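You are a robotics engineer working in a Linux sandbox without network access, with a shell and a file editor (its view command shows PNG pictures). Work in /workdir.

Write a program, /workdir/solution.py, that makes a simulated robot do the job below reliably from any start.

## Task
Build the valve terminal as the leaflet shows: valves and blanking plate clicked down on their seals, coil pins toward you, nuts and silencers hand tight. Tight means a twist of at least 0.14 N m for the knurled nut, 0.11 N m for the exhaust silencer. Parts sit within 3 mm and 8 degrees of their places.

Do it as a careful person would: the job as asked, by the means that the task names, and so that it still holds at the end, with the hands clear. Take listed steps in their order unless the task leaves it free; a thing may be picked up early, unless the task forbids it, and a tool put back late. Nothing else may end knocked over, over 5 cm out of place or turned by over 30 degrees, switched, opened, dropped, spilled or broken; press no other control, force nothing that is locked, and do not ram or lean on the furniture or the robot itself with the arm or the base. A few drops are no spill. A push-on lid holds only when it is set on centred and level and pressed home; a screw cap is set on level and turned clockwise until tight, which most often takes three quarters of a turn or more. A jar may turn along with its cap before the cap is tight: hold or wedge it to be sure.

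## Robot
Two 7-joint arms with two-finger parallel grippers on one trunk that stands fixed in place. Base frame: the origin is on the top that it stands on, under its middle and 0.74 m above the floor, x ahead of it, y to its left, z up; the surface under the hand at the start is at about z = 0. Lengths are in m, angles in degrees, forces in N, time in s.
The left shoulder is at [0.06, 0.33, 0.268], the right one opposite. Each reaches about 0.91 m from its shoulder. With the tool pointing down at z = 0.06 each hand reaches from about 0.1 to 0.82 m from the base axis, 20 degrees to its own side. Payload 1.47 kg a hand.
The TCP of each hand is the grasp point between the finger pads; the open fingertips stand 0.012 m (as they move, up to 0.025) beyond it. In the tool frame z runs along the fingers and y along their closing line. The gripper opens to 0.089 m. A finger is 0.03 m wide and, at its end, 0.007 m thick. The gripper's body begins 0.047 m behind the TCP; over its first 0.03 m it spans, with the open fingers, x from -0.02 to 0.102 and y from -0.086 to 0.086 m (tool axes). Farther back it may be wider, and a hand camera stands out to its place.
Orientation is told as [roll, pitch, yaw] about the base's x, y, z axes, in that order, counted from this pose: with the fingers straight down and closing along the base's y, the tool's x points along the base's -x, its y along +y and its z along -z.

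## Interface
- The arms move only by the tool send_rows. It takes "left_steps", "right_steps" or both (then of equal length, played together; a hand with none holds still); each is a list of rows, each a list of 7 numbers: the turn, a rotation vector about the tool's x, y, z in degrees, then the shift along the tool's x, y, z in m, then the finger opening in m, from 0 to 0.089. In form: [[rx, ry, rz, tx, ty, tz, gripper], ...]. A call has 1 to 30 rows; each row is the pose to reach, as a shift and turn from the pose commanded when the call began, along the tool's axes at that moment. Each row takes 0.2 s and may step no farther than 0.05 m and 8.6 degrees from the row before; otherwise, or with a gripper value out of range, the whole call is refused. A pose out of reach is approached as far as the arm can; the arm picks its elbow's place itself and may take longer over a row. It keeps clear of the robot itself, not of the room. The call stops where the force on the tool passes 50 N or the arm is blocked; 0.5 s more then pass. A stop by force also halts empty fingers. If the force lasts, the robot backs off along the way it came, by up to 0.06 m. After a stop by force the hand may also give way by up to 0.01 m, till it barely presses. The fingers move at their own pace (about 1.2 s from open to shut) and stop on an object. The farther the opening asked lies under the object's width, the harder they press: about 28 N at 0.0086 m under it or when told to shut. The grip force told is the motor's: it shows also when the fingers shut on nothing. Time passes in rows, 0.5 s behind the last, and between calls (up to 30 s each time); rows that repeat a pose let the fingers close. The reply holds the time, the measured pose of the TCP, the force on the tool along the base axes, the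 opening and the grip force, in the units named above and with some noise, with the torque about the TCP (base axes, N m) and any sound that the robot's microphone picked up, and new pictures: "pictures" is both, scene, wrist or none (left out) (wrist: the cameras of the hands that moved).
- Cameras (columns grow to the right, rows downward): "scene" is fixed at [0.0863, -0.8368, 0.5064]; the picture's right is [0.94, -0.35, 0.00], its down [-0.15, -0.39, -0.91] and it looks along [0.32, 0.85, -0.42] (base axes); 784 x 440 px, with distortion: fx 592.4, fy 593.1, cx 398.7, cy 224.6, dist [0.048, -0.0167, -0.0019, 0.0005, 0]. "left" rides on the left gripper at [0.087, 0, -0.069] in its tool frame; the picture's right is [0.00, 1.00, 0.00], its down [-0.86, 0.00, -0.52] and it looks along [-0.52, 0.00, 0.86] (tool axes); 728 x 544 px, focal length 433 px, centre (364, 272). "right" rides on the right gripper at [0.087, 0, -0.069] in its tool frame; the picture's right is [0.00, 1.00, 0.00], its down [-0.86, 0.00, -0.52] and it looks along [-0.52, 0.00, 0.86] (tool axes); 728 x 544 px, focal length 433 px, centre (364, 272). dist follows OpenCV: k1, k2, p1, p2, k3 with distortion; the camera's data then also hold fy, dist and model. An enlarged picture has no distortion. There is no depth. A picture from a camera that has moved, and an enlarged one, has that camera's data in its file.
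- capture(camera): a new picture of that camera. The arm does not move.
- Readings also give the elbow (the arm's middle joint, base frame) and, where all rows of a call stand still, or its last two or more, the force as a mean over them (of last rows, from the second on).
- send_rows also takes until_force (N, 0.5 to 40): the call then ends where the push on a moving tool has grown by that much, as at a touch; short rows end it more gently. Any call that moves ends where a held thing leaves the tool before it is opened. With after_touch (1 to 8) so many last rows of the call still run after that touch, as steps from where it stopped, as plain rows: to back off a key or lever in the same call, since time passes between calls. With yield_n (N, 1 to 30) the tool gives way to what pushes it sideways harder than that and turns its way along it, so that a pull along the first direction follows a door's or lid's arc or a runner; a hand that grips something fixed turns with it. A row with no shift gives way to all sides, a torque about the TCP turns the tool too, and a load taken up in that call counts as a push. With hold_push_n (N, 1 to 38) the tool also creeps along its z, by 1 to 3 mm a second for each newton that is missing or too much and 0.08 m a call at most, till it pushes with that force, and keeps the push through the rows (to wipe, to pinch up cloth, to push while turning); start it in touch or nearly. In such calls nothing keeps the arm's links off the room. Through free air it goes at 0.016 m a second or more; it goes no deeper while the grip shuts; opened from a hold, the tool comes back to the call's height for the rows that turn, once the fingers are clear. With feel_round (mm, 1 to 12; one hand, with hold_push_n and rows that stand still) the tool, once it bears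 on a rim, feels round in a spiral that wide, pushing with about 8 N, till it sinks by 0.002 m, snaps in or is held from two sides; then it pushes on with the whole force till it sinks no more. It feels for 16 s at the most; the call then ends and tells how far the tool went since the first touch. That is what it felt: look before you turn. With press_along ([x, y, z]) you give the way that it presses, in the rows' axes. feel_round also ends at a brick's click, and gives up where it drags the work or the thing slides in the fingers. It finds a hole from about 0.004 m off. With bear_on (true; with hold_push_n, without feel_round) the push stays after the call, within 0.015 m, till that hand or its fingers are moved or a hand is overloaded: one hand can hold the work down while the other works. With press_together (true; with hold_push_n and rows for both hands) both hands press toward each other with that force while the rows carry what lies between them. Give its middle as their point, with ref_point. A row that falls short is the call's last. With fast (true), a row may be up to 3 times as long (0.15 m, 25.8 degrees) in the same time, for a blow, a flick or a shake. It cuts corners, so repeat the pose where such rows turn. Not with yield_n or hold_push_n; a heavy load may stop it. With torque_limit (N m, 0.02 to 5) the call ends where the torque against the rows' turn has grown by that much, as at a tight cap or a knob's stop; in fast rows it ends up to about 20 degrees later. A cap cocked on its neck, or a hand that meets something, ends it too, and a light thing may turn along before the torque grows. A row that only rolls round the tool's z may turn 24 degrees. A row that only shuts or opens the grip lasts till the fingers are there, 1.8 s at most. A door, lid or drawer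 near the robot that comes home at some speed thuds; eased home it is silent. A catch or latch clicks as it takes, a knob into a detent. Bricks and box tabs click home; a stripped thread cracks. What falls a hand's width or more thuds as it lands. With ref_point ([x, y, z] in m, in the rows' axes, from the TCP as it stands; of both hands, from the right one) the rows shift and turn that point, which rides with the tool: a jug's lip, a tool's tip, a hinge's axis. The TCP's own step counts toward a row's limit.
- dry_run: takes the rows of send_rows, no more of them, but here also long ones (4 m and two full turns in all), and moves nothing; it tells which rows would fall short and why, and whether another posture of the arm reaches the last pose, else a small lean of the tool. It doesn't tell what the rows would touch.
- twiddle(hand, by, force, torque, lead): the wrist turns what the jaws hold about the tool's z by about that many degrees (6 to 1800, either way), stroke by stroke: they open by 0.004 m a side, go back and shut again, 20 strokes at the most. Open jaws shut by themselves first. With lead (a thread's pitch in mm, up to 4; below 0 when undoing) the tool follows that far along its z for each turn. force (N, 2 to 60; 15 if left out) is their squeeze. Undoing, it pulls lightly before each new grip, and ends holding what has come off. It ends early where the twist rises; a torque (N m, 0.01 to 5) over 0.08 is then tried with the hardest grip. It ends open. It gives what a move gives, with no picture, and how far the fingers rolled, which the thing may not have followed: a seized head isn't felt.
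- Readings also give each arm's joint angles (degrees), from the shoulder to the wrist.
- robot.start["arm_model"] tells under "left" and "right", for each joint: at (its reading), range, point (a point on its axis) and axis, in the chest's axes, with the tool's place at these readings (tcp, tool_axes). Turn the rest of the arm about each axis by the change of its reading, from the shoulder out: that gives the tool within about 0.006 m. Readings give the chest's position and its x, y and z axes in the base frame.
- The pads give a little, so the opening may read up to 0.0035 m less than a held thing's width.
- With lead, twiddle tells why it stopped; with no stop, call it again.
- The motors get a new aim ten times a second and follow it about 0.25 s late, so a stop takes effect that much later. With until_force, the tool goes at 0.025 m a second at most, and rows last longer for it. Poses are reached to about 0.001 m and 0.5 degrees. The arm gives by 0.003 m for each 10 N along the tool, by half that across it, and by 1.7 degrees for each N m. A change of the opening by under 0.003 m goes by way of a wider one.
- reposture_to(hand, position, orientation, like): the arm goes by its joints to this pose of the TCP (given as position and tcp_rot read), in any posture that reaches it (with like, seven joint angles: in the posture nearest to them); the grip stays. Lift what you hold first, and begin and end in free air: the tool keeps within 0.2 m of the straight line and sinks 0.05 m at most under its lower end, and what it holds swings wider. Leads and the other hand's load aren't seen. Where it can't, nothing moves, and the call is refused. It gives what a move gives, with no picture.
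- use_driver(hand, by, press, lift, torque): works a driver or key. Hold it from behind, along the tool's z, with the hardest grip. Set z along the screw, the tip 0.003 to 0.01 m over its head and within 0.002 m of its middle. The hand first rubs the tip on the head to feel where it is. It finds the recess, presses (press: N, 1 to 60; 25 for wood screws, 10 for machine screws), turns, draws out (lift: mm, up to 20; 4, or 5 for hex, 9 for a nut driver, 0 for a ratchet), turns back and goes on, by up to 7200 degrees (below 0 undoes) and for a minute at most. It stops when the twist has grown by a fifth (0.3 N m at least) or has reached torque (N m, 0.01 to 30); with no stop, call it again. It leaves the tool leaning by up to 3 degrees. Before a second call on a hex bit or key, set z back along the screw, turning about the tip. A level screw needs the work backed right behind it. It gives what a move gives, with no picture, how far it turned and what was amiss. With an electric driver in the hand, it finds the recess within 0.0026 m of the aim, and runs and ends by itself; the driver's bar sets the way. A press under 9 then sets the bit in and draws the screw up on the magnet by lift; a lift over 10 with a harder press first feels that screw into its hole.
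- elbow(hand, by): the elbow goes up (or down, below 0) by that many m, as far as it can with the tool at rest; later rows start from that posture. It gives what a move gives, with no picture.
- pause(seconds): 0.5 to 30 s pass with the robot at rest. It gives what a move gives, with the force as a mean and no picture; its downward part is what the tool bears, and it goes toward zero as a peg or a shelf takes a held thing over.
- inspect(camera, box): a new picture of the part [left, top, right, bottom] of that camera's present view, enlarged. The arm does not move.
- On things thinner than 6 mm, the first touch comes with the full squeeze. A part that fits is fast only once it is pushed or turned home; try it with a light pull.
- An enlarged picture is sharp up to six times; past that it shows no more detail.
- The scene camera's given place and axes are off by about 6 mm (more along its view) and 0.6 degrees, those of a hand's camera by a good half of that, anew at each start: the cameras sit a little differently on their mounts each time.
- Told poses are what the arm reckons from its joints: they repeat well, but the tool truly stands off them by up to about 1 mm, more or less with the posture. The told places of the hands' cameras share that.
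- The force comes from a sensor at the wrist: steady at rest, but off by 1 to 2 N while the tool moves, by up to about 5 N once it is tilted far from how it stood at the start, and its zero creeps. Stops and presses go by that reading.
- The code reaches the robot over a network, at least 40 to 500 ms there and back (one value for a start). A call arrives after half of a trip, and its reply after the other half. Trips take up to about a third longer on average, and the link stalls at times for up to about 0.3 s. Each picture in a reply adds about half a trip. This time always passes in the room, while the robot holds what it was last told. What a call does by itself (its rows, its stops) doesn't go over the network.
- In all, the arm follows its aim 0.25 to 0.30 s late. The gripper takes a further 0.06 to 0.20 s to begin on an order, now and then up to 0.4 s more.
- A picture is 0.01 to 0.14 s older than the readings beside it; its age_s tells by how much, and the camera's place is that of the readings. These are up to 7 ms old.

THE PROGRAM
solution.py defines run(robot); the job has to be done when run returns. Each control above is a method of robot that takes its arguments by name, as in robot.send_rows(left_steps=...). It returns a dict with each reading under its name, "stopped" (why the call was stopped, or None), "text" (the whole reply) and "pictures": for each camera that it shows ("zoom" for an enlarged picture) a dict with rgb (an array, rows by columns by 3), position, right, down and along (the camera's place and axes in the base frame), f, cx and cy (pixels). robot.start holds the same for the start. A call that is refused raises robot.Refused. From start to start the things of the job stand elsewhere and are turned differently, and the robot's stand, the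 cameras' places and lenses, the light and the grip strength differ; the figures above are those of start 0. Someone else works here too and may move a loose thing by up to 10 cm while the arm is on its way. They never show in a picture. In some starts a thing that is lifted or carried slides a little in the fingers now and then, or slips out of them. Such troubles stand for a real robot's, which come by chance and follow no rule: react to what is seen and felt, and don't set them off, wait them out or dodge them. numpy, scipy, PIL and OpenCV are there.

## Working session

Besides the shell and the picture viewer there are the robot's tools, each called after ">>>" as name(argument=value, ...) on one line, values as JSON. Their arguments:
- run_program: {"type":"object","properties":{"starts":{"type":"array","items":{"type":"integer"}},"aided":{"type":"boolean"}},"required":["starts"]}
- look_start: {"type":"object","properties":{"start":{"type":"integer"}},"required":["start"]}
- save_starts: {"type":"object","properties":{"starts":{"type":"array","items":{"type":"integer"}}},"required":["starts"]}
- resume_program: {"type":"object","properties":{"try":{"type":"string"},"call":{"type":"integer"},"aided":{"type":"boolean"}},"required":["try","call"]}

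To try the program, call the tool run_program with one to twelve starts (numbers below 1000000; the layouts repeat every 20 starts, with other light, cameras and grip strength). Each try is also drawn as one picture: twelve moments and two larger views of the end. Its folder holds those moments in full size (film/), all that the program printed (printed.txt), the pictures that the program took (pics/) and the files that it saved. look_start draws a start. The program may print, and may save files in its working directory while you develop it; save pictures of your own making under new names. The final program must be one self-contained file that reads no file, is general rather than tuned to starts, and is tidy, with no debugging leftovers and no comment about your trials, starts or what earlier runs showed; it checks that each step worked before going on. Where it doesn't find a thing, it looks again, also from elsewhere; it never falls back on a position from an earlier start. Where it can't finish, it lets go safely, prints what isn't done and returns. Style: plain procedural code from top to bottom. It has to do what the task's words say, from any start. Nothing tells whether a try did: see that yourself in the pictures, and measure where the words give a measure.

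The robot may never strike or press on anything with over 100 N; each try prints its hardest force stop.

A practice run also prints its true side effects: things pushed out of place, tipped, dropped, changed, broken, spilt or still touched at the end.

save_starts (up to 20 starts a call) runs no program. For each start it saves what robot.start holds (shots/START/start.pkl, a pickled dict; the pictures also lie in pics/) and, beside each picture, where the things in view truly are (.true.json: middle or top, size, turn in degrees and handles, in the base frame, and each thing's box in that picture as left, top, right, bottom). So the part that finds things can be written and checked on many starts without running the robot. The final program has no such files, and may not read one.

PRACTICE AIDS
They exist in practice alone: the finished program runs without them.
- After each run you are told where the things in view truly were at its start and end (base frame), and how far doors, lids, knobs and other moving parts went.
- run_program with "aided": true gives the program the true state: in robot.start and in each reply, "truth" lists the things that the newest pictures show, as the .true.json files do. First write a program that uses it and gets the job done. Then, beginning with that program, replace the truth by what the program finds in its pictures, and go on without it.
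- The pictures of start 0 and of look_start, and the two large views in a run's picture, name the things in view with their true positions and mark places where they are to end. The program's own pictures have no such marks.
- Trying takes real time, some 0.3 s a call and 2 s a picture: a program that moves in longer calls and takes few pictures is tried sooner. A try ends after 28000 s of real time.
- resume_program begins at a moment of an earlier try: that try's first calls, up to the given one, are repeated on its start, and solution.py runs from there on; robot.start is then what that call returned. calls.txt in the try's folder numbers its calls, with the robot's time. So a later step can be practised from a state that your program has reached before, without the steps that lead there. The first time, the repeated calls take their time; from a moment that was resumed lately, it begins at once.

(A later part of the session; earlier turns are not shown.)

View /workdir/my/t.png

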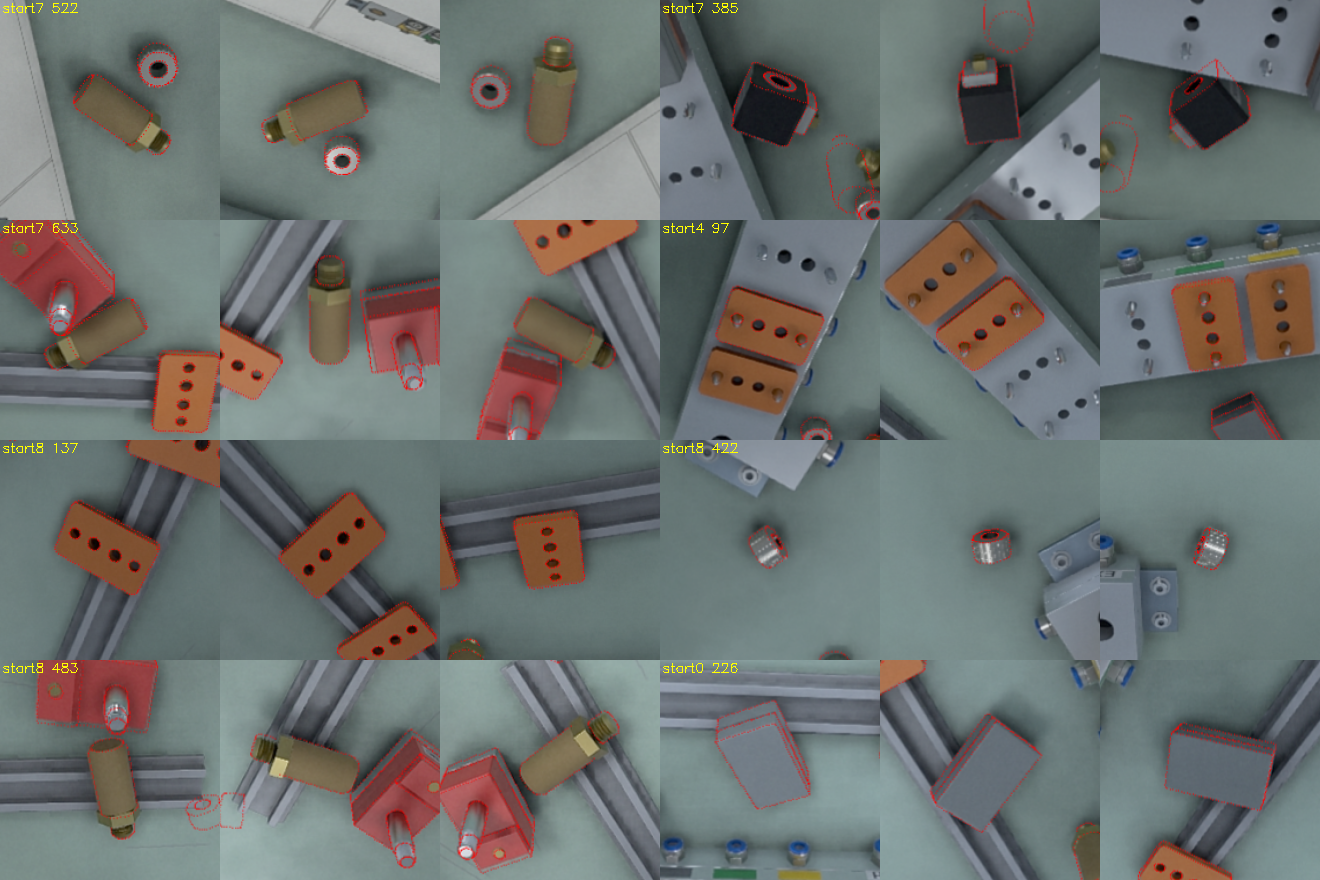

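```bash
cd /workdir; ls; ls my src; wc -l src/*.py; cat src/a_geom.py src/b_models.py
```

```text
my
pics
runs
shots
solution.py
src
start0
my:
ba.py
base0.py
build.py
cal.pkl
crop.py
dbg.py
dims.py
e1.py
e2.py
e3.py
e4.py
e5.py
m0.png
m0.py
m1.png
m2.png
m3.png
m4.png
mont.py
n.sh
off.py
p1.py
p2.py
pdrop.py
scene1.pkl
scene10.pkl
scene12.pkl
scene13.pkl
scene15.pkl
scene17.pkl
scene19.pkl
scene2.pkl
scene3.pkl
scene5.pkl
scene6.pkl
scene9.pkl
show.py
src_v1
sum.py
t.png
t1.py
t2.png
t2.py
t3.py
t4.py
t5.py
t6.py
tile.py

src:
a_geom.py
b_models.py
c_fit.py
d_scene.py
e_move.py
f_stock.py
g_plan.py
h_job.py
  137 src/a_geom.py
  105 src/b_models.py
  189 src/c_fit.py
  236 src/d_scene.py
  200 src/e_move.py
  191 src/f_stock.py
  175 src/g_plan.py
  309 src/h_job.py
 1542 total
"""Builds the valve terminal: seals, valves and blanking plate, coils, nuts, silencers.

Lengths are in millimetres and angles in degrees; poses are 4 x 4 matrices in the base frame.
Each part has its origin under the middle of its foot, its z upward and its front toward its -x.
"""
import heapq
import itertools

import cv2
import numpy as np
from scipy.optimize import least_squares
from scipy.spatial import ConvexHull, cKDTree
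from scipy.spatial.transform import Rotation


# ---------------------------------------------------------------- poses

def shift(x=0.0, y=0.0, z=0.0):
    pose = np.eye(4)
    pose[:3, 3] = x, y, z
    return pose


def turn(x=0.0, y=0.0, z=0.0):
    pose = np.eye(4)
    pose[:3, :3] = cv2.Rodrigues(np.radians([x, y, z]))[0]
    return pose


def inverse(pose):
    back = np.eye(4)
    back[:3, :3] = pose[:3, :3].T
    back[:3, 3] = -pose[:3, :3].T @ pose[:3, 3]
    return back


def apply(pose, points):
    return np.asarray(points, float) @ pose[:3, :3].T + pose[:3, 3]


def rotation_vector(pose):
    return Rotation.from_matrix(pose[:3, :3]).as_rotvec(degrees=True)


def heading(pose):
    return np.degrees(np.arctan2(-pose[0, 1], pose[1, 1]))


def lean(pose):
    return np.degrees(np.arccos(np.clip(pose[2, 2], -1, 1)))


def wrap(angle, period=360.0):
    return (angle + period / 2) % period - period / 2


def unit(vectors):
    return vectors / (np.linalg.norm(vectors, axis=-1, keepdims=True) + 1e-12)


def angle_between(a, b):
    return np.degrees(np.arccos(np.clip((np.trace(a[:3, :3].T @ b[:3, :3]) - 1) / 2, -1, 1)))


def first(pair):
    return pair[0]


def apart(a, b):
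    """Distance between two poses as seen from above."""
    return np.linalg.norm(a[:2, 3] - b[:2, 3])


# ---------------------------------------------------------------- shapes

def slab(x0, x1, y0, y1, z0, z1, cut=0.0):
    """Corners of a box whose upright edges are cut off."""
    outline = {(x, y) for x in (x0, x1) for y in (y0 + cut, y1 - cut)}
    outline |= {(x, y) for x in (x0 + cut, x1 - cut) for y in (y0, y1)}
    return np.array([(x, y, z) for x, y in sorted(outline) for z in (z0, z1)], float)


def circle(radius, z, x=0.0, y=0.0, sides=32):
    angles = np.arange(sides) * 2 * np.pi / sides
    return np.c_[x + radius * np.cos(angles), y + radius * np.sin(angles), np.full(sides, float(z))]


def lathe(profile, x=0.0, y=0.0):
    return np.vstack([circle(radius, z, x, y) for radius, z in profile])


def planes_of(corners):
    return np.unique(np.round(ConvexHull(corners).equations, 5) + 0.0, axis=0)


def skin_of(corners):
    """Points all over a convex solid, the closer the smaller it is."""
    spacing = 2.5 + np.ptp(corners, axis=0).mean() / 25
    points = [corners]
    for a, b, c in corners[ConvexHull(corners).simplices]:
        steps = np.linspace(0, 1, int(max(np.linalg.norm([b - a, c - a, c - b], axis=1)) / spacing) + 2)
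        s, t = (grid.reshape(-1, 1) for grid in np.meshgrid(steps, steps))
        points.append((a + s * (b - a) + t * (c - a))[(s + t)[:, 0] < 1.001])
    points = np.vstack(points)
    return points[np.unique(np.round(points / spacing), axis=0, return_index=True)[1]]


def make_shape(solids, rings=(), plain=(), spacing=1.5):
    """Edge points of convex solids and of rings (radius, z, x, y, side) on their level faces.

    Plain solids take up room and hide edges, but their own edges aren't looked for.
    """
    rows = []
    for corners in solids:
        hull = ConvexHull(corners)
        for i, k in itertools.product(range(len(hull.simplices)), range(3)):
            j = hull.neighbors[i, k]
            one, other = hull.equations[i, :3], hull.equations[j, :3]
            if j > i and one @ other < 0.9999:
                a, b = corners[np.delete(hull.simplices[i], k)]
                count = max(1, round(np.linalg.norm(b - a) / spacing))
                for t in (np.arange(count) + 0.5) / count:
                    rows.append([*(a + t * (b - a)), *unit(b - a), *one, *other, one @ other < 0.6])
    for radius, z, x, y, side in rings:
        for p in circle(radius, z, x, y, max(16, round(radius * 6))):
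            rows.append([*p, (y - p[1]) / radius, (p[0] - x) / radius, 0, 0, 0, side, 0, 0, side, 1])
    bodies = list(solids) + list(plain)
    return {"edges": np.array(rows, float), "solids": bodies, "corners": np.vstack(bodies),
            "planes": [planes_of(corners) for corners in bodies], "skin": np.vstack([skin_of(c) for c in bodies])}


def gap_to(shape, pose, points):
    """How far the points are outside the shape at least; below zero inside."""
    local = apply(inverse(pose), points)
    return np.min([(local @ planes[:, :3].T + planes[:, 3]).max(-1) for planes in shape["planes"]], axis=0)


PITCH = 36.0
DECK = 30.0
RACK = 10.3
PORTS = [(3.4, x, k * PITCH) for k in range(-2, 3) for x in (-6, 6)] + [(6.9, 0, y) for y in (-122, 122)]
PINS = [(x, k * PITCH) for k in range(-2, 3) for x in (-17, 17)]
PIN_HOLES = [(3, 0, x, 0, -1) for x in (-17, 17)]

SHAPES = {
    "seal": make_shape(
        [slab(-24, 24, -15, 15, 0, 4.3, 2)],
        [(radius, z, x, 0, side) for radius, x in ((3, -17), (3.4, -6), (3.4, 6), (3, 17))
         for z, side in ((4.3, 1), (0, -1))]),
    "blank": make_shape(
        [slab(-25, 25, -15, 15, 0, 9.8, 0.6), slab(-24.9, 24.9, -14.9, 14.9, 9.8, 17.6, 0.6)], PIN_HOLES),
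    "valve": make_shape(
        [slab(-25, 25, -15, 15, 0, 10, 0.6), slab(-24.9, 24.9, -14.9, 14.9, 10, 29.7, 0.6),
         np.vstack([slab(-24.7, -6.7, -14.5, 14.5, 29.7, 32), slab(-24.7, -8.7, -14.5, 14.5, 34, 34)]),
         lathe([(5, 29.7), (5, 56), (4, 57)], 9), lathe([(4, 57), (4, 64.5), (3, 66)], 9)],
        [(2.9, 34.7, -17, 0, 1)]),
    "coil": make_shape(
        [slab(-14.9, 14.9, -13.9, 13.9, 0, 26.2, 2.4), slab(-21, -14.9, -9, 9, 7.5, 23)],
        [(8.5, 26.7, 0, 0, 1), (5.4, 26.7, 0, 0, 1), (5.4, 0, 0, 0, -1)],
        plain=[slab(-26, -21, -5.5, 5.5, 12, 18)]),
    "nut": make_shape(
        [lathe([(9.3, 0.3), (9.3, 10), (8.4, 11)])], [(8.5, 11, 0, 0, 1), (4.4, 11, 0, 0, 1), (4.4, 0, 0, 0, -1)]),
    "silencer": make_shape(
        [lathe([(9.8, 16), (9.8, 49), (8, 52)]), lathe([(5, 0), (6.3, 1.5), (6.3, 10)])],
        plain=[lathe([(11, 10), (11, 16)])]),
    "manifold": make_shape(
        [slab(-28, 28, -140, 140, 0, DECK)], [(radius, DECK, x, y, 1) for radius, x, y in PORTS],
        plain=[lathe([(2.6, DECK), (2.6, 39), (1, 42)], x, y)[::4] for x, y in PINS]
        + [slab(-41, -28, y - 8, y + 8, 4, 20) for y in (-72, -36, 0, 36, 72, 122)]
        + [slab(-22, 22, -162, 162, 0, 7)], spacing=6),
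    "rack": make_shape([], plain=[slab(-16, 16, -148, 148, 0, RACK)]),
    "leaflet": make_shape([], plain=[np.vstack([slab(-2, 230, -214, 214, 0, 3), slab(165, 230, -214, 214, 3, 265)])]),
    "robot": make_shape([], plain=[
        lathe([(50, 0), (50, 85)]), slab(-60, 95, -28, 28, 85, 125), slab(-60, 50, -28, 28, 125, 500),
        *(lathe([(radius, 0), (radius, top)], 60, y) for radius, top in ((63, 12), (50, 330)) for y in (-330, 330))]),
}


# Points inside each part that show its colour from any side.
CORES = {kind: np.array(points, float) for kind, points in {
    "seal": list(itertools.product((-20, -11, 0, 11, 20), (-11, -6, 6, 11), (2.2,))),
    "blank": list(itertools.product((-20, -10, 0, 10, 20), (-10, 0, 10), (12, 17))),
    "valve": list(itertools.product((-20, -10, 0, 10, 20), (-10, 0, 10), (15, 25))),
    "coil": list(itertools.product((-10, 0, 10), (-10, 0, 10), (4, 13, 22))),
    "nut": circle(6.6, 10.5, sides=12),
    "silencer": list(itertools.product((-5, 5), (-5, 5), (20, 27, 33, 39, 46))),
}.items()}
# Patches that tell a part's sides apart: a shade, whether the patch has it, and points just under its surface.
PATCHES = {
    "blank": [("dark", shade, np.vstack([circle(1.5, z, x, sides=8) for x in (-17, 17)]))
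              for shade, z in ((True, 0.3), (False, 17.3))],
    "valve": [("grey", True, lathe([(3.7, 60), (3.7, 63), (2, 65.7)], 9))],
    "coil": [("dark", False, circle(7, 25.9)), ("dark", True, circle(7, 0.3)),
             ("grey", True, np.array([(x, y, z) for x in (-20.7, -19.5, -18) for y in (-8.7, -7, -2, 2, 7, 8.7)
                                      for z in (7.8, 10, 15, 20.5, 22.7)])),
             ("dark", True, np.array(list(itertools.product((-7, 0, 7), (-13.6, 13.6), (7, 13, 19)))))],
}
BLOB_SIZE = {"seal": 11, "blank": 11, "valve": 11, "coil": 10, "nut": 6, "silencer": 7}
SYMMETRY = {"seal": 180, "blank": 180, "valve": 360, "coil": 360, "nut": 1, "silencer": 1}
# The ways in which each part can lie, as turns from upright.
LYING = {"seal": [], "nut": [(0, 90)], "silencer": [(0, 91)], "blank": [(90, 0), (0, 90), (180, 0)],
         "coil": [(90, 0), (-90, 0), (0, 90), (0, -90), (0, -50), (180, 0)],
         "valve": [(90, 0), (-90, 0), (0, 90), (0, -90), (0, -134), (108, 0), (-108, 0)]}
ASKEW = [(angle * x, angle * y) for angle, ways in ((12, 3), (35, 8), (60, 8), (85, 12), (110, 12), (140, 8), (168, 3))
         for x, y, _ in circle(1, 0, sides=ways)]


def resting(kind, tilt=(0, 0), z=0.0):
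    pose = turn(*tilt)
    return shift(z=z - apply(pose, SHAPES[kind]["edges"][:, :3])[:, 2].min()) @ pose


def all_rests(kind):
    return [resting(kind, tilt) for tilt in [(0, 0)] + LYING[kind]] + [shift(z=RACK)]


def middle_of(kind, pose):
    return apply(pose, CORES[kind].mean(0))


def tip_reach(width):
    """How far the fingertips stand beyond the TCP: the fingers swing on arcs."""
    return np.sqrt(54.7 ** 2 - (width / 2 - 9) ** 2) - 29.5


def gripper_boxes(width):
    """The hand as boxes in the tool frame: rows of x, y and z ranges. The fingers come first."""
    tip, pad = tip_reach(width), width / 2
    finger = [(15, pad, pad + 7, tip - 55, tip), (12, pad, pad + 12.5, tip - 55, tip - 11),
              (15, pad, pad + 17, tip - 65, tip - 39), (8, pad, pad + 32, tip - 70, tip - 50),
              (6, pad, pad + 49, tip - 90, tip - 62)]
    boxes = [[(-x, x), sorted((side * y0, side * y1)), (z0, z1)] for x, y0, y1, z0, z1 in finger for side in (-1, 1)]
    return np.array(boxes + [
        [(-26, 26), (-52, 52), (-80, -44)], [(-40, 40), (-54, 54), (-150, -80)], [(-62, 0), (-22, 22), (-127, -83)],
        [(62, 112), (-24, 24), (-105, -60)], [(0, 90), (-10, 10), (-134, -85)],
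        [(-48, 48), (-48, 48), (-220, -150)], [(-55, 55), (-55, 55), (-320, -220)]], float)


def finger_shape(width):
    solids = [slab(*box.ravel()) for box in gripper_boxes(width)[:8]]
    return {"solids": solids, "planes": [planes_of(corners) for corners in solids]}
```

```bash
cd /workdir; cat src/c_fit.py src/d_scene.py
```

```text
# ---------------------------------------------------------------- pictures and edges

def project(view, points):
    local = apply(inverse(view["pose"]), points)
    return local[..., :2] / np.maximum(local[..., 2:], 1.0) * view["f"] + view["centre"]


def on_level(view, pixels, z):
    """Where the rays through these pixels meet the level plane at height z."""
    flat = (np.asarray(pixels, float) - view["centre"]) / view["f"]
    rays = np.concatenate([flat, np.ones_like(flat[..., :1])], -1) @ view["pose"][:3, :3].T
    eye = view["pose"][:3, 3]
    return eye + rays * (z - eye[2]) / np.minimum(rays[..., 2:], -0.05)


def pixels_per_mm(view, point):
    return view["f"] / max(20.0, apply(inverse(view["pose"]), point)[2])


def in_picture(view, pixels, margin=3):
    rows, columns = view["rgb"].shape[:2]
    return ((pixels > margin) & (pixels < [columns - 1 - margin, rows - 1 - margin])).all(-1)


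def in_sight(view, pixels):
    """Which pixels are in the picture and not behind the fingers."""
    keep = in_picture(view, pixels)
    keep[keep] = view["open"][tuple(np.round(pixels[keep]).astype(int).T[::-1])]
    return keep


def sample(image, pixels):
    return cv2.remap(image, pixels.astype(np.float32), None, cv2.INTER_LINEAR, borderMode=cv2.BORDER_REPLICATE)


def gradients(view, blur):
    """Column and row gradients of the log brightness and of two colour ratios."""
    blur = max(1.0, round(blur * 2) / 2)
    if blur not in view:
        red, green, blue = cv2.split(np.log(view["rgb"].astype(np.float32) + 20))
        mix = cv2.merge([(red + green + blue) / 3, 2.5 * (green - (red + blue) / 2), 0.7 * (red - blue)])
        mix = cv2.GaussianBlur(mix, (0, 0), blur)
        view[blur] = [cv2.Sobel(mix, cv2.CV_32F, dx, 1 - dx, scale=blur * 2.5 / 8) for dx in (1, 0)]
    return view[blur]


def edge_strength(view, blur, pixels, normals):
    """How big a step the picture has across these normals, less the step along the edge."""
    by_column, by_row = (sample(g, pixels) for g in gradients(view, blur))
    nx, ny = normals[..., :1].astype(np.float32), normals[..., 1:].astype(np.float32)
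    across = np.linalg.norm(by_column * nx + by_row * ny, axis=-1)
    along = np.linalg.norm(by_column * ny - by_row * nx, axis=-1)
    return np.maximum(across - 1.2 * along, 0)


def hidden(points, eye, bodies):
    """Which points are inside or behind one of the convex bodies, given by their planes."""
    rays = unit(eye - points)
    covered = np.zeros(len(points), bool)
    for planes in bodies:
        height = points @ planes[:, :3].T + planes[:, 3] - 0.02
        rate = rays @ planes[:, :3].T + 1e-9
        enter = np.where(rate < 0, -height / rate, 0.5).max(1)
        leave = np.where(rate > 0, -height / rate, 1e4).min(1)
        covered |= leave > np.maximum(enter, 0.5) + 0.5
    return covered


def outline_mask(view, things, margin):
    """The pixels that these things cover, widened by a margin in mm."""
    mask = np.zeros(view["open"].shape, np.uint8)
    for shape, pose in things:
        for corners in shape["solids"]:
            points = apply(pose, corners)
            if apply(inverse(view["pose"]), points)[:, 2].min() > 10:
                hull = cv2.convexHull(np.round(project(view, points)).astype(np.int32))
                cv2.fillConvexPoly(mask, hull, 1)
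                cv2.polylines(mask, [hull], True, 1, max(1, round(2 * margin * pixels_per_mm(view, points.mean(0)))))
    return mask > 0


def visible_edges(view, shape, pose, others=()):
    """The shape's edge points and their tangents, in its own frame, that this view can see."""
    edges = shape["edges"]
    eye = view["pose"][:3, 3]
    local_eye = apply(inverse(pose), eye)
    rays = unit(local_eye - edges[:, :3])
    one, other = (edges[:, 6:9] * rays).sum(1), (edges[:, 9:12] * rays).sum(1)
    edges = edges[((one > 0) != (other > 0)) | ((np.minimum(one, other) > 0.12) & (edges[:, 12] > 0))]
    edges = edges[~hidden(edges[:, :3] + 0.1 * (edges[:, 6:9] + edges[:, 9:12]), local_eye, shape["planes"])]
    points = apply(pose, edges[:, :3])
    keep = in_sight(view, project(view, points))
    for other_shape, other_pose in others:
        back = inverse(other_pose)
        keep[keep] = ~hidden(apply(back, points[keep]), apply(back, eye), other_shape["planes"])
    return edges[keep, :3], edges[keep, 3:6]


def project_edges(view, points, tangents):
    pixels = project(view, points)
    along = unit(project(view, points + 0.1 * tangents) - pixels)
    return pixels, np.stack([along[..., 1], -along[..., 0]], -1)


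def match_edges(view, points, tangents, reach):
    """For each edge point the picture's edge within reach (mm): its place, normal and weight."""
    scale = pixels_per_mm(view, points.mean(0))
    pixels, normals = project_edges(view, points, tangents)
    span = max(2.5, reach * scale)
    steps = np.linspace(-span, span, 31)
    line = pixels[:, None] + steps[:, None] * normals[:, None]
    strength = edge_strength(view, scale * 0.2, line, normals[:, None])
    before, middle, after = strength[:, :-2], strength[:, 1:-1], strength[:, 2:]
    merit = (middle >= before) * (middle > after) * middle / (middle + 0.12)
    best = (merit * np.exp(-(steps[1:-1] / span) ** 2)).argmax(1)
    pick = np.arange(len(points)), best
    bend = before[pick] - 2 * middle[pick] + after[pick]
    fine = np.clip(0.5 * (before[pick] - after[pick]) / np.minimum(bend, -1e-6), -0.5, 0.5)
    offset = steps[best + 1] + fine * (steps[1] - steps[0])
    return pixels + offset[:, None] * normals, normals / scale, merit[pick] * (middle[pick] > 0.03)


def moved(pose, pivot, change):
    """The pose after a shift and a turn, told in the pivot's frame."""
    return pivot @ shift(*change[:3]) @ turn(*change[3:]) @ inverse(pivot) @ pose


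def refine(views, shape, pose, freedom, reaches=(2.5, 1.5, 0.8), others=(), axes=None):
    """Pull the shape onto the edges in the views. Gives the pose and the share of edges that fit.

    freedom tells how far it may be off: three shifts and three turns, along the axes given.
    """
    pivot = np.eye(4) if axes is None else axes.copy()
    pivot[:3, 3] = apply(pose, shape["corners"].mean(0))
    change, share = np.zeros(6), 0.0
    for reach in reaches:
        now = moved(pose, pivot, change * freedom)
        matches = []
        for view in views:
            points, tangents = visible_edges(view, shape, now, others)
            if len(points) >= 15:
                found = match_edges(view, apply(now, points), tangents @ now[:3, :3].T, reach)
                matches.append((view, points, *found))
        if not matches:
            return pose, 0.0
        weights = np.concatenate([match[4] for match in matches])
        grain = np.concatenate([np.linalg.norm(match[3], axis=1) for match in matches])

        def gaps(trial):
            at = moved(pose, pivot, trial * freedom)
            return np.concatenate([((project(view, apply(at, points)) - places) * normals).sum(1)
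                                   for view, points, places, normals, _ in matches])

        for _ in range(3):
            gap = gaps(change)
            slopes = np.stack([(gaps(change + 0.01 * step) - gap) / 0.01 for step in np.eye(6)], 1)
            trust = 3 * weights / (1 + (gap / np.maximum(0.3 * reach, 0.5 * grain)) ** 2)
            change -= np.linalg.solve(slopes.T * trust @ slopes + np.eye(6), slopes.T * trust @ gap + change)
        share = np.mean((weights > 0) & (np.abs(gaps(change)) < np.maximum(0.6, grain)))
    return moved(pose, pivot, change * freedom), share


def sweep(views, shape, pose, offsets, blur, others=()):
    """The best of these shifts of the pose, with its score, on edges blurred by so many mm."""
    scores, count = np.zeros(len(offsets)), 10
    for view in views:
        points, tangents = visible_edges(view, shape, pose, others)
        if len(points) >= 15:
            thin = slice(None, None, len(points) // 150 + 1)
            points, tangents = apply(pose, points[thin]), tangents[thin] @ pose[:3, :3].T
            strength = edge_strength(view, blur * pixels_per_mm(view, pose[:3, 3]),
                                     *project_edges(view, points + offsets[:, None], tangents))
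            scores += (strength / (strength + 0.12)).sum(1)
            count += len(points)
    return scores.max() / count, shift(*offsets[scores.argmax()]) @ pose


def lattice(reach, step, axes=((1, 0, 0), (0, 1, 0))):
    steps = np.arange(-reach, reach + step / 2, step)
    return np.array(list(itertools.product(steps, steps))) @ np.array(axes, float)


def from_above(view, image, z, corner, size, step):
    """The image laid out on the level plane at height z: rows run along x, columns along y."""
    xs, ys = np.meshgrid(*(corner[i] + np.arange(0, size[i], step) for i in (0, 1)), indexing="ij")
    pixels = project(view, np.stack([xs, ys, np.full_like(xs, z)], -1))
    return cv2.remap(image, pixels.astype(np.float32), None, cv2.INTER_LINEAR)


# ---------------------------------------------------------------- finding things in a picture

def best_match(plan, corner, step, points, weights):
    """The level pose at which these weighted points gather most from the plan, and their mean there."""
    rim = int(np.abs(points).sum(1).max() / step) + 2
    padded = np.pad(plan, rim)
    guesses = []
    for angle in np.arange(-24, 24.1, 1.5):
        cells = np.round(apply(turn(z=angle), points) / step).astype(int) + rim
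        votes = sum(weight * padded[x:x + plan.shape[0], y:y + plan.shape[1]] for (x, y, _), weight in zip(cells, weights))
        place = corner + step * np.array(np.unravel_index(votes.argmax(), votes.shape))
        guesses.append((votes.max() / len(points), shift(*place) @ turn(z=angle)))
    return max(guesses, key=first)


def find_manifold(view):
    """The manifold's pose from the pattern of its dark ports, or None."""
    grey = cv2.GaussianBlur(view["rgb"].mean(2, dtype=np.float32), (0, 0), 0.8) + 5
    dark = 1 - grey / cv2.morphologyEx(grey, cv2.MORPH_CLOSE, np.ones((31, 31), np.uint8))
    corner = np.array([150.0, -450.0])
    plan = from_above(view, (dark * view["open"]).astype(np.float32), DECK, corner, (500, 1000), 1.0)
    spots = np.clip(cv2.GaussianBlur(plan, (0, 0), 2) - cv2.GaussianBlur(plan, (0, 0), 9), -0.1, 0.25)
    votes, pose = best_match(spots, corner, 1, [(x, y, 0) for _, x, y in PORTS], [1] * len(PORTS))
    pose, share = refine([view], SHAPES["manifold"], pose, np.array([10, 10, 5, 1, 1, 5.0]), (3, 2, 1.5))
    return shift(*pose[:2, 3]) @ turn(z=heading(pose)) if votes > 0.165 and share > 0.6 else None


def fit_mount(views, manifold):
    """How the camera truly sits, against its told place, and the manifold's pose, from several views."""
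    ports = np.array([(x, y, DECK) for _, x, y in PORTS] + [(x, y, DECK) for x in (-28, 28) for y in (-90, 0, 90)])
    seen = []
    for view in views:
        _, pose = sweep([view], SHAPES["manifold"], manifold, lattice(15, 1), 1.0)
        pose, share = refine([view], SHAPES["manifold"], pose, np.array([10, 10, 5, 1, 1, 5.0]), (3, 2, 1, 0.8))
        pixels = project(view, apply(pose, ports))
        if share > 0.55:
            seen.append((view, ports[in_picture(view, pixels)], pixels[in_picture(view, pixels)]))
    if len(seen) < 3:
        return None

    def unpack(x):
        return shift(*x[:3]) @ turn(*x[3:6]), manifold @ shift(*x[6:8]) @ turn(z=x[8])

    def misses(x):
        mount, pose = unpack(x)
        gaps = [(project(dict(view, pose=view["told"] @ mount), apply(pose, points)) - pixels).ravel()
                for view, points, pixels in seen]
        return np.concatenate(gaps + [x[:3] / 10, x[3:6]])

    return unpack(least_squares(misses, np.zeros(9), loss="soft_l1", f_scale=0.5).x)


HUES = {"green": (-160, -128, 0.3), "yellow": (-90, -73, 0.6), "brown": (-73, -50, 0.28),
        "orange": (-50, -18, 0.42), "red": (-15, 10, 0.4), "blue": (100, 145, 0.35)}


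def tints(view):
    """Log brightness and the log ratios of red and of blue to green."""
    red, green, blue = cv2.split(np.log(cv2.GaussianBlur(view["rgb"].astype(np.float32), (0, 0), 1.2) + 8))
    return cv2.merge([(red + green + blue) / 3, red - green, blue - green])


def bench_tint(views, manifold):
    found = []
    for view in views:
        pixels = project(view, apply(manifold @ shift(-60), lattice(200, 10)))
        found.append(sample(tints(view), pixels[None])[0][in_sight(view, pixels)])
    return np.median(np.vstack(found), axis=0)


def colour_mask(view, colour):
    """Where the picture has this colour. Colours are told against the bench, which is a little green."""
    if colour not in view:
        light, red, blue = cv2.split(tints(view) - view["tint"] - np.float32([0, 0.08, 0.08]))
        hue, depth = np.degrees(np.arctan2(blue, red)), np.hypot(red, blue)
        masks = {name: (hue > low) & (hue < high) & (depth > least) for name, (low, high, least) in HUES.items()}
        masks["bench"] = (red + blue < -0.095) & (np.abs(red - blue) < 0.12) & (depth < 0.22)
        masks["grey"] = (depth < 0.16) & (light > -0.9) & ~masks["bench"]
        masks["dark"] = light < -0.8
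        masks["black"] = (depth < 0.3) & masks["dark"] & ~masks["bench"]
        view.update({name: (mask & view["open"]).astype(np.uint8) for name, mask in masks.items()})
    return view[colour]


def colour_share(views, colour, points):
    """The share of this colour at the points, over all views that have them in sight."""
    found = []
    for view in views:
        pixels = project(view, points)
        found.extend(sample(colour_mask(view, colour), pixels[None])[0][in_sight(view, pixels)])
    return np.mean(found) if found else 0.0


def bench_plan(views, area, things=()):
    """In cells of 2 mm: 1 where some view shows the bare bench, -1 where something unknown covers it, else 0."""
    bare = covered = False
    for view in views:
        known = outline_mask(view, things, 2)
        clear = (colour_mask(view, "bench") | cv2.dilate(colour_mask(view, "yellow"), np.ones((9, 9)))) > 0
        bare = bare | from_above(view, (clear & ~known).astype(np.uint8), 0, *area, 2)
        covered = covered | from_above(view, (view["open"] & ~clear & ~known).astype(np.uint8), 0, *area, 2)
    return np.where(bare, 1.0, -1.0 * covered).astype(np.float32)


def find_leaflet(views, manifold):
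    """The pose of the leaflet's stand, from its foot: bare bench before it and beside it."""
    area = manifold[:2, 3] + (70, -420), (220, 840)
    along = np.arange(-200, 201, 20)
    before = [(-5, y, 0) for y in along] + [(x, y, 0) for x in (3, 9, 15) for y in (-226, -218, 218, 226)]
    behind = [(5, y, 0) for y in along] + [(30, y, 0) for y in along] + [(5, y, 0) for y in (-207, -204, 204, 207)]
    votes, pose = best_match(bench_plan(views, area), area[0], 2, before + behind, [1] * len(before) + [-1] * len(behind))
    return pose if votes > 0.5 else None


def find_clutter(views, area, things):
    """Points on whatever else lies flat on the bench."""
    covered = (bench_plan(views, area, things) < 0).astype(np.uint8)
    cells = np.argwhere(cv2.erode(covered, np.ones((3, 3)))[::2, ::2])
    return np.c_[area[0] + 4 * cells, np.full(len(cells), 13.0)]


def blobs(views, kind, colour, levels, area, others):
    """Places on these levels with a patch of the part's colour and about its size, the plainest first."""
    unknown = [(view["open"] & ~outline_mask(view, others, 0)).astype(np.float32) for view in views]
    merits, spread = [], BLOB_SIZE[kind] / 2
    for z in levels:
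        votes = sum(from_above(view, colour_mask(view, colour) * mask, z, *area, 2) for view, mask in zip(views, unknown))
        plan = votes / np.maximum(sum(from_above(view, mask, z, *area, 2) for view, mask in zip(views, unknown)), 1)
        merits.append(cv2.GaussianBlur(plan, (0, 0), spread) - cv2.GaussianBlur(plan, (0, 0), 2.2 * spread))
    merit, level = np.max(merits, axis=0), np.argmax(merits, axis=0)
    peaks = np.argwhere((merit == cv2.dilate(merit, np.ones((9, 9)))) & (merit > 0.1))
    return [np.array([*(area[0] + 2 * peak), levels[level[tuple(peak)]]])
            for peak in sorted(peaks, key=lambda peak: -merit[tuple(peak)])]


def best_views(views, place, size, others):
    around = place + lattice(size, size / 2)
    bodies = [(inverse(pose), shape["planes"]) for shape, pose in others]
    merits = []
    for view in views:
        clear = in_sight(view, project(view, place + 2 * (around - place)))
        for back, planes in bodies:
            clear[clear] = ~hidden(apply(back, around[clear]), apply(back, view["pose"][:3, 3]), planes)
        offset = view["pose"][:3, 3] - place
        merits.append(max(0, clear.mean() - 0.4) ** 2 * offset[2] / (offset @ offset))
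    return [views[i] for i in np.argsort(merits)[::-1][:3] if merits[i] > 0.45 * max(merits)]


def nearby(things, place, reach=80):
    return [(shape, pose) for shape, pose in things if gap_to(shape, pose, place) < reach]


def likeness(views, kind, pose, others):
    """1 where the part's sides look as they should in this pose; each wrong patch halves it."""
    result = 1.0
    for shade, wanted, points in PATCHES.get(kind, []):
        points, found = apply(pose, points), []
        for view in views:
            pixels = project(view, points)
            keep = in_sight(view, pixels)
            for shape, at in [(SHAPES[kind], pose), *others]:
                keep &= ~hidden(apply(inverse(at), points), apply(inverse(at), view["pose"][:3, 3]), shape["planes"])
            found.extend(sample(colour_mask(view, shade), pixels[None])[0][keep] == wanted)
        if len(found) > 7:
            result *= np.interp(np.mean(found), (0.05, 0.3) if shade == "grey" else (0.3, 0.65), (0.5, 1))
    return result


def rate(views, kind, colour, pose, others):
    """How well the views bear this pose out (0 to 1): by its edges, its colour and the bench around it."""
    core = apply(pose, CORES[kind])
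    if core[:, 2].min() < -1 or any(gap_to(shape, at, core).min() < -2.7 for shape, at in others):
        return 0.0
    edges, _ = sweep(views, SHAPES[kind], pose, np.zeros((1, 3)), 0.6, others)
    inside = min(1.0, colour_share(views, colour, core) / 0.45)
    thing, spill = [(SHAPES[kind], pose)], []
    for view in views:
        rim = outline_mask(view, thing, 6) & ~outline_mask(view, thing, 2.5) & ~outline_mask(view, others, 1)
        spill.extend((colour_mask(view, colour) | colour_mask(view, "black"))[rim & view["open"]])
    outside = np.clip(1.2 - (3.3 if kind == "blank" else 1.6) * np.sum(spill) / (len(spill) + 20), 0.2, 1)
    return edges * inside * outside * likeness(views, kind, pose, others)


def settle(views, kind, colour, pose, others, askew=False):
    """A part's pose drawn onto its edges, with its rating. Unless it lies askew, it keeps its height and tilt."""
    turning = SYMMETRY[kind] > 1 or abs(pose[2, 2]) < 0.99
    freedom = np.array([10.0, 10, 10, 20, 20, 20]) * [1, 1, askew, askew, askew, turning]
    pose, _ = refine(views, SHAPES[kind], pose, freedom, (3, 2.5, 1.5, 0.8) if askew else (2.5, 1.5, 0.8), others)
    return rate(views, kind, colour, pose, others), pose


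def fit_part(views, kind, colour, place, rests, others):
    """The rating and pose of a part seen near this place, resting in one of the given ways."""
    views, others = best_views(views, place, BLOB_SIZE[kind], others), nearby(others, place)
    guesses = []
    for rest in rests if views else []:
        for angle in range(0, SYMMETRY[kind] if abs(rest[2, 2]) > 0.99 else 360, 12):
            pose = turn(z=angle) @ rest
            middle = middle_of(kind, pose)
            centre = np.mean([on_level(view, project(view, place), middle[2]) for view in views], axis=0)
            guesses.append(sweep(views[:2], SHAPES[kind], shift(*(centre - middle)) @ pose, lattice(9, 1.5), 1.2))
    return max((settle(views, kind, colour, pose, others)
                for pose in likeliest(views, kind, guesses, 2 + 2 * len(rests), others)), key=first, default=(0.0, None))


def fit_askew(views, kind, colour, place, others):
    """The rating and pose of a part that may lean on something or lie on top of it."""
    offsets = np.vstack([lattice(7.5, 2.5) + (0, 0, z) for z in range(-12, 7, 6)])
    guesses, others = [], nearby(others, place)
    for tilt in ASKEW if SYMMETRY[kind] > 1 else [(0, angle) for angle in range(0, 181, 12)]:
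        for angle in range(0, 360, 15):
            pose = turn(z=angle) @ resting(kind, tilt)
            x, y, z = place - middle_of(kind, pose)
            guesses.append(sweep(views, SHAPES[kind], shift(x, y, max(z, 12)) @ pose, offsets, 1.5))
    return max((settle(views, kind, colour, pose, others, True) for pose in likeliest(views, kind, guesses, 20, others)),
               key=first)


def likeliest(views, kind, guesses, count, others):
    guesses = sorted(guesses, key=first, reverse=True)[:5 * count]
    guesses = [(score * likeness(views, kind, pose, others) ** 0.3, pose) for score, pose in guesses]
    return [pose for _, pose in sorted(guesses, key=first, reverse=True)[:count]]


def find_parts(views, kind, colour, area, rests, others):
    """The ratings and poses of such parts in the area, the best first."""
    z = np.mean([middle_of(kind, rest)[2] for rest in rests])
    places = (place for place in blobs(views, kind, colour, [z], area, others)
              if colour_share(views, "bench", place + circle(3 * BLOB_SIZE[kind], 0)) > 0.1
              and not nearby(others, place, 1))
    fits = [fit_part(views, kind, colour, place, rests, others) for place in itertools.islice(places, 20)]
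    found = []
    for score, pose in sorted(fits, key=first, reverse=True):
        if score > 0 and all(apart(pose, other) > 15 for _, other in found):
            found.append((score, pose))
    return found
```

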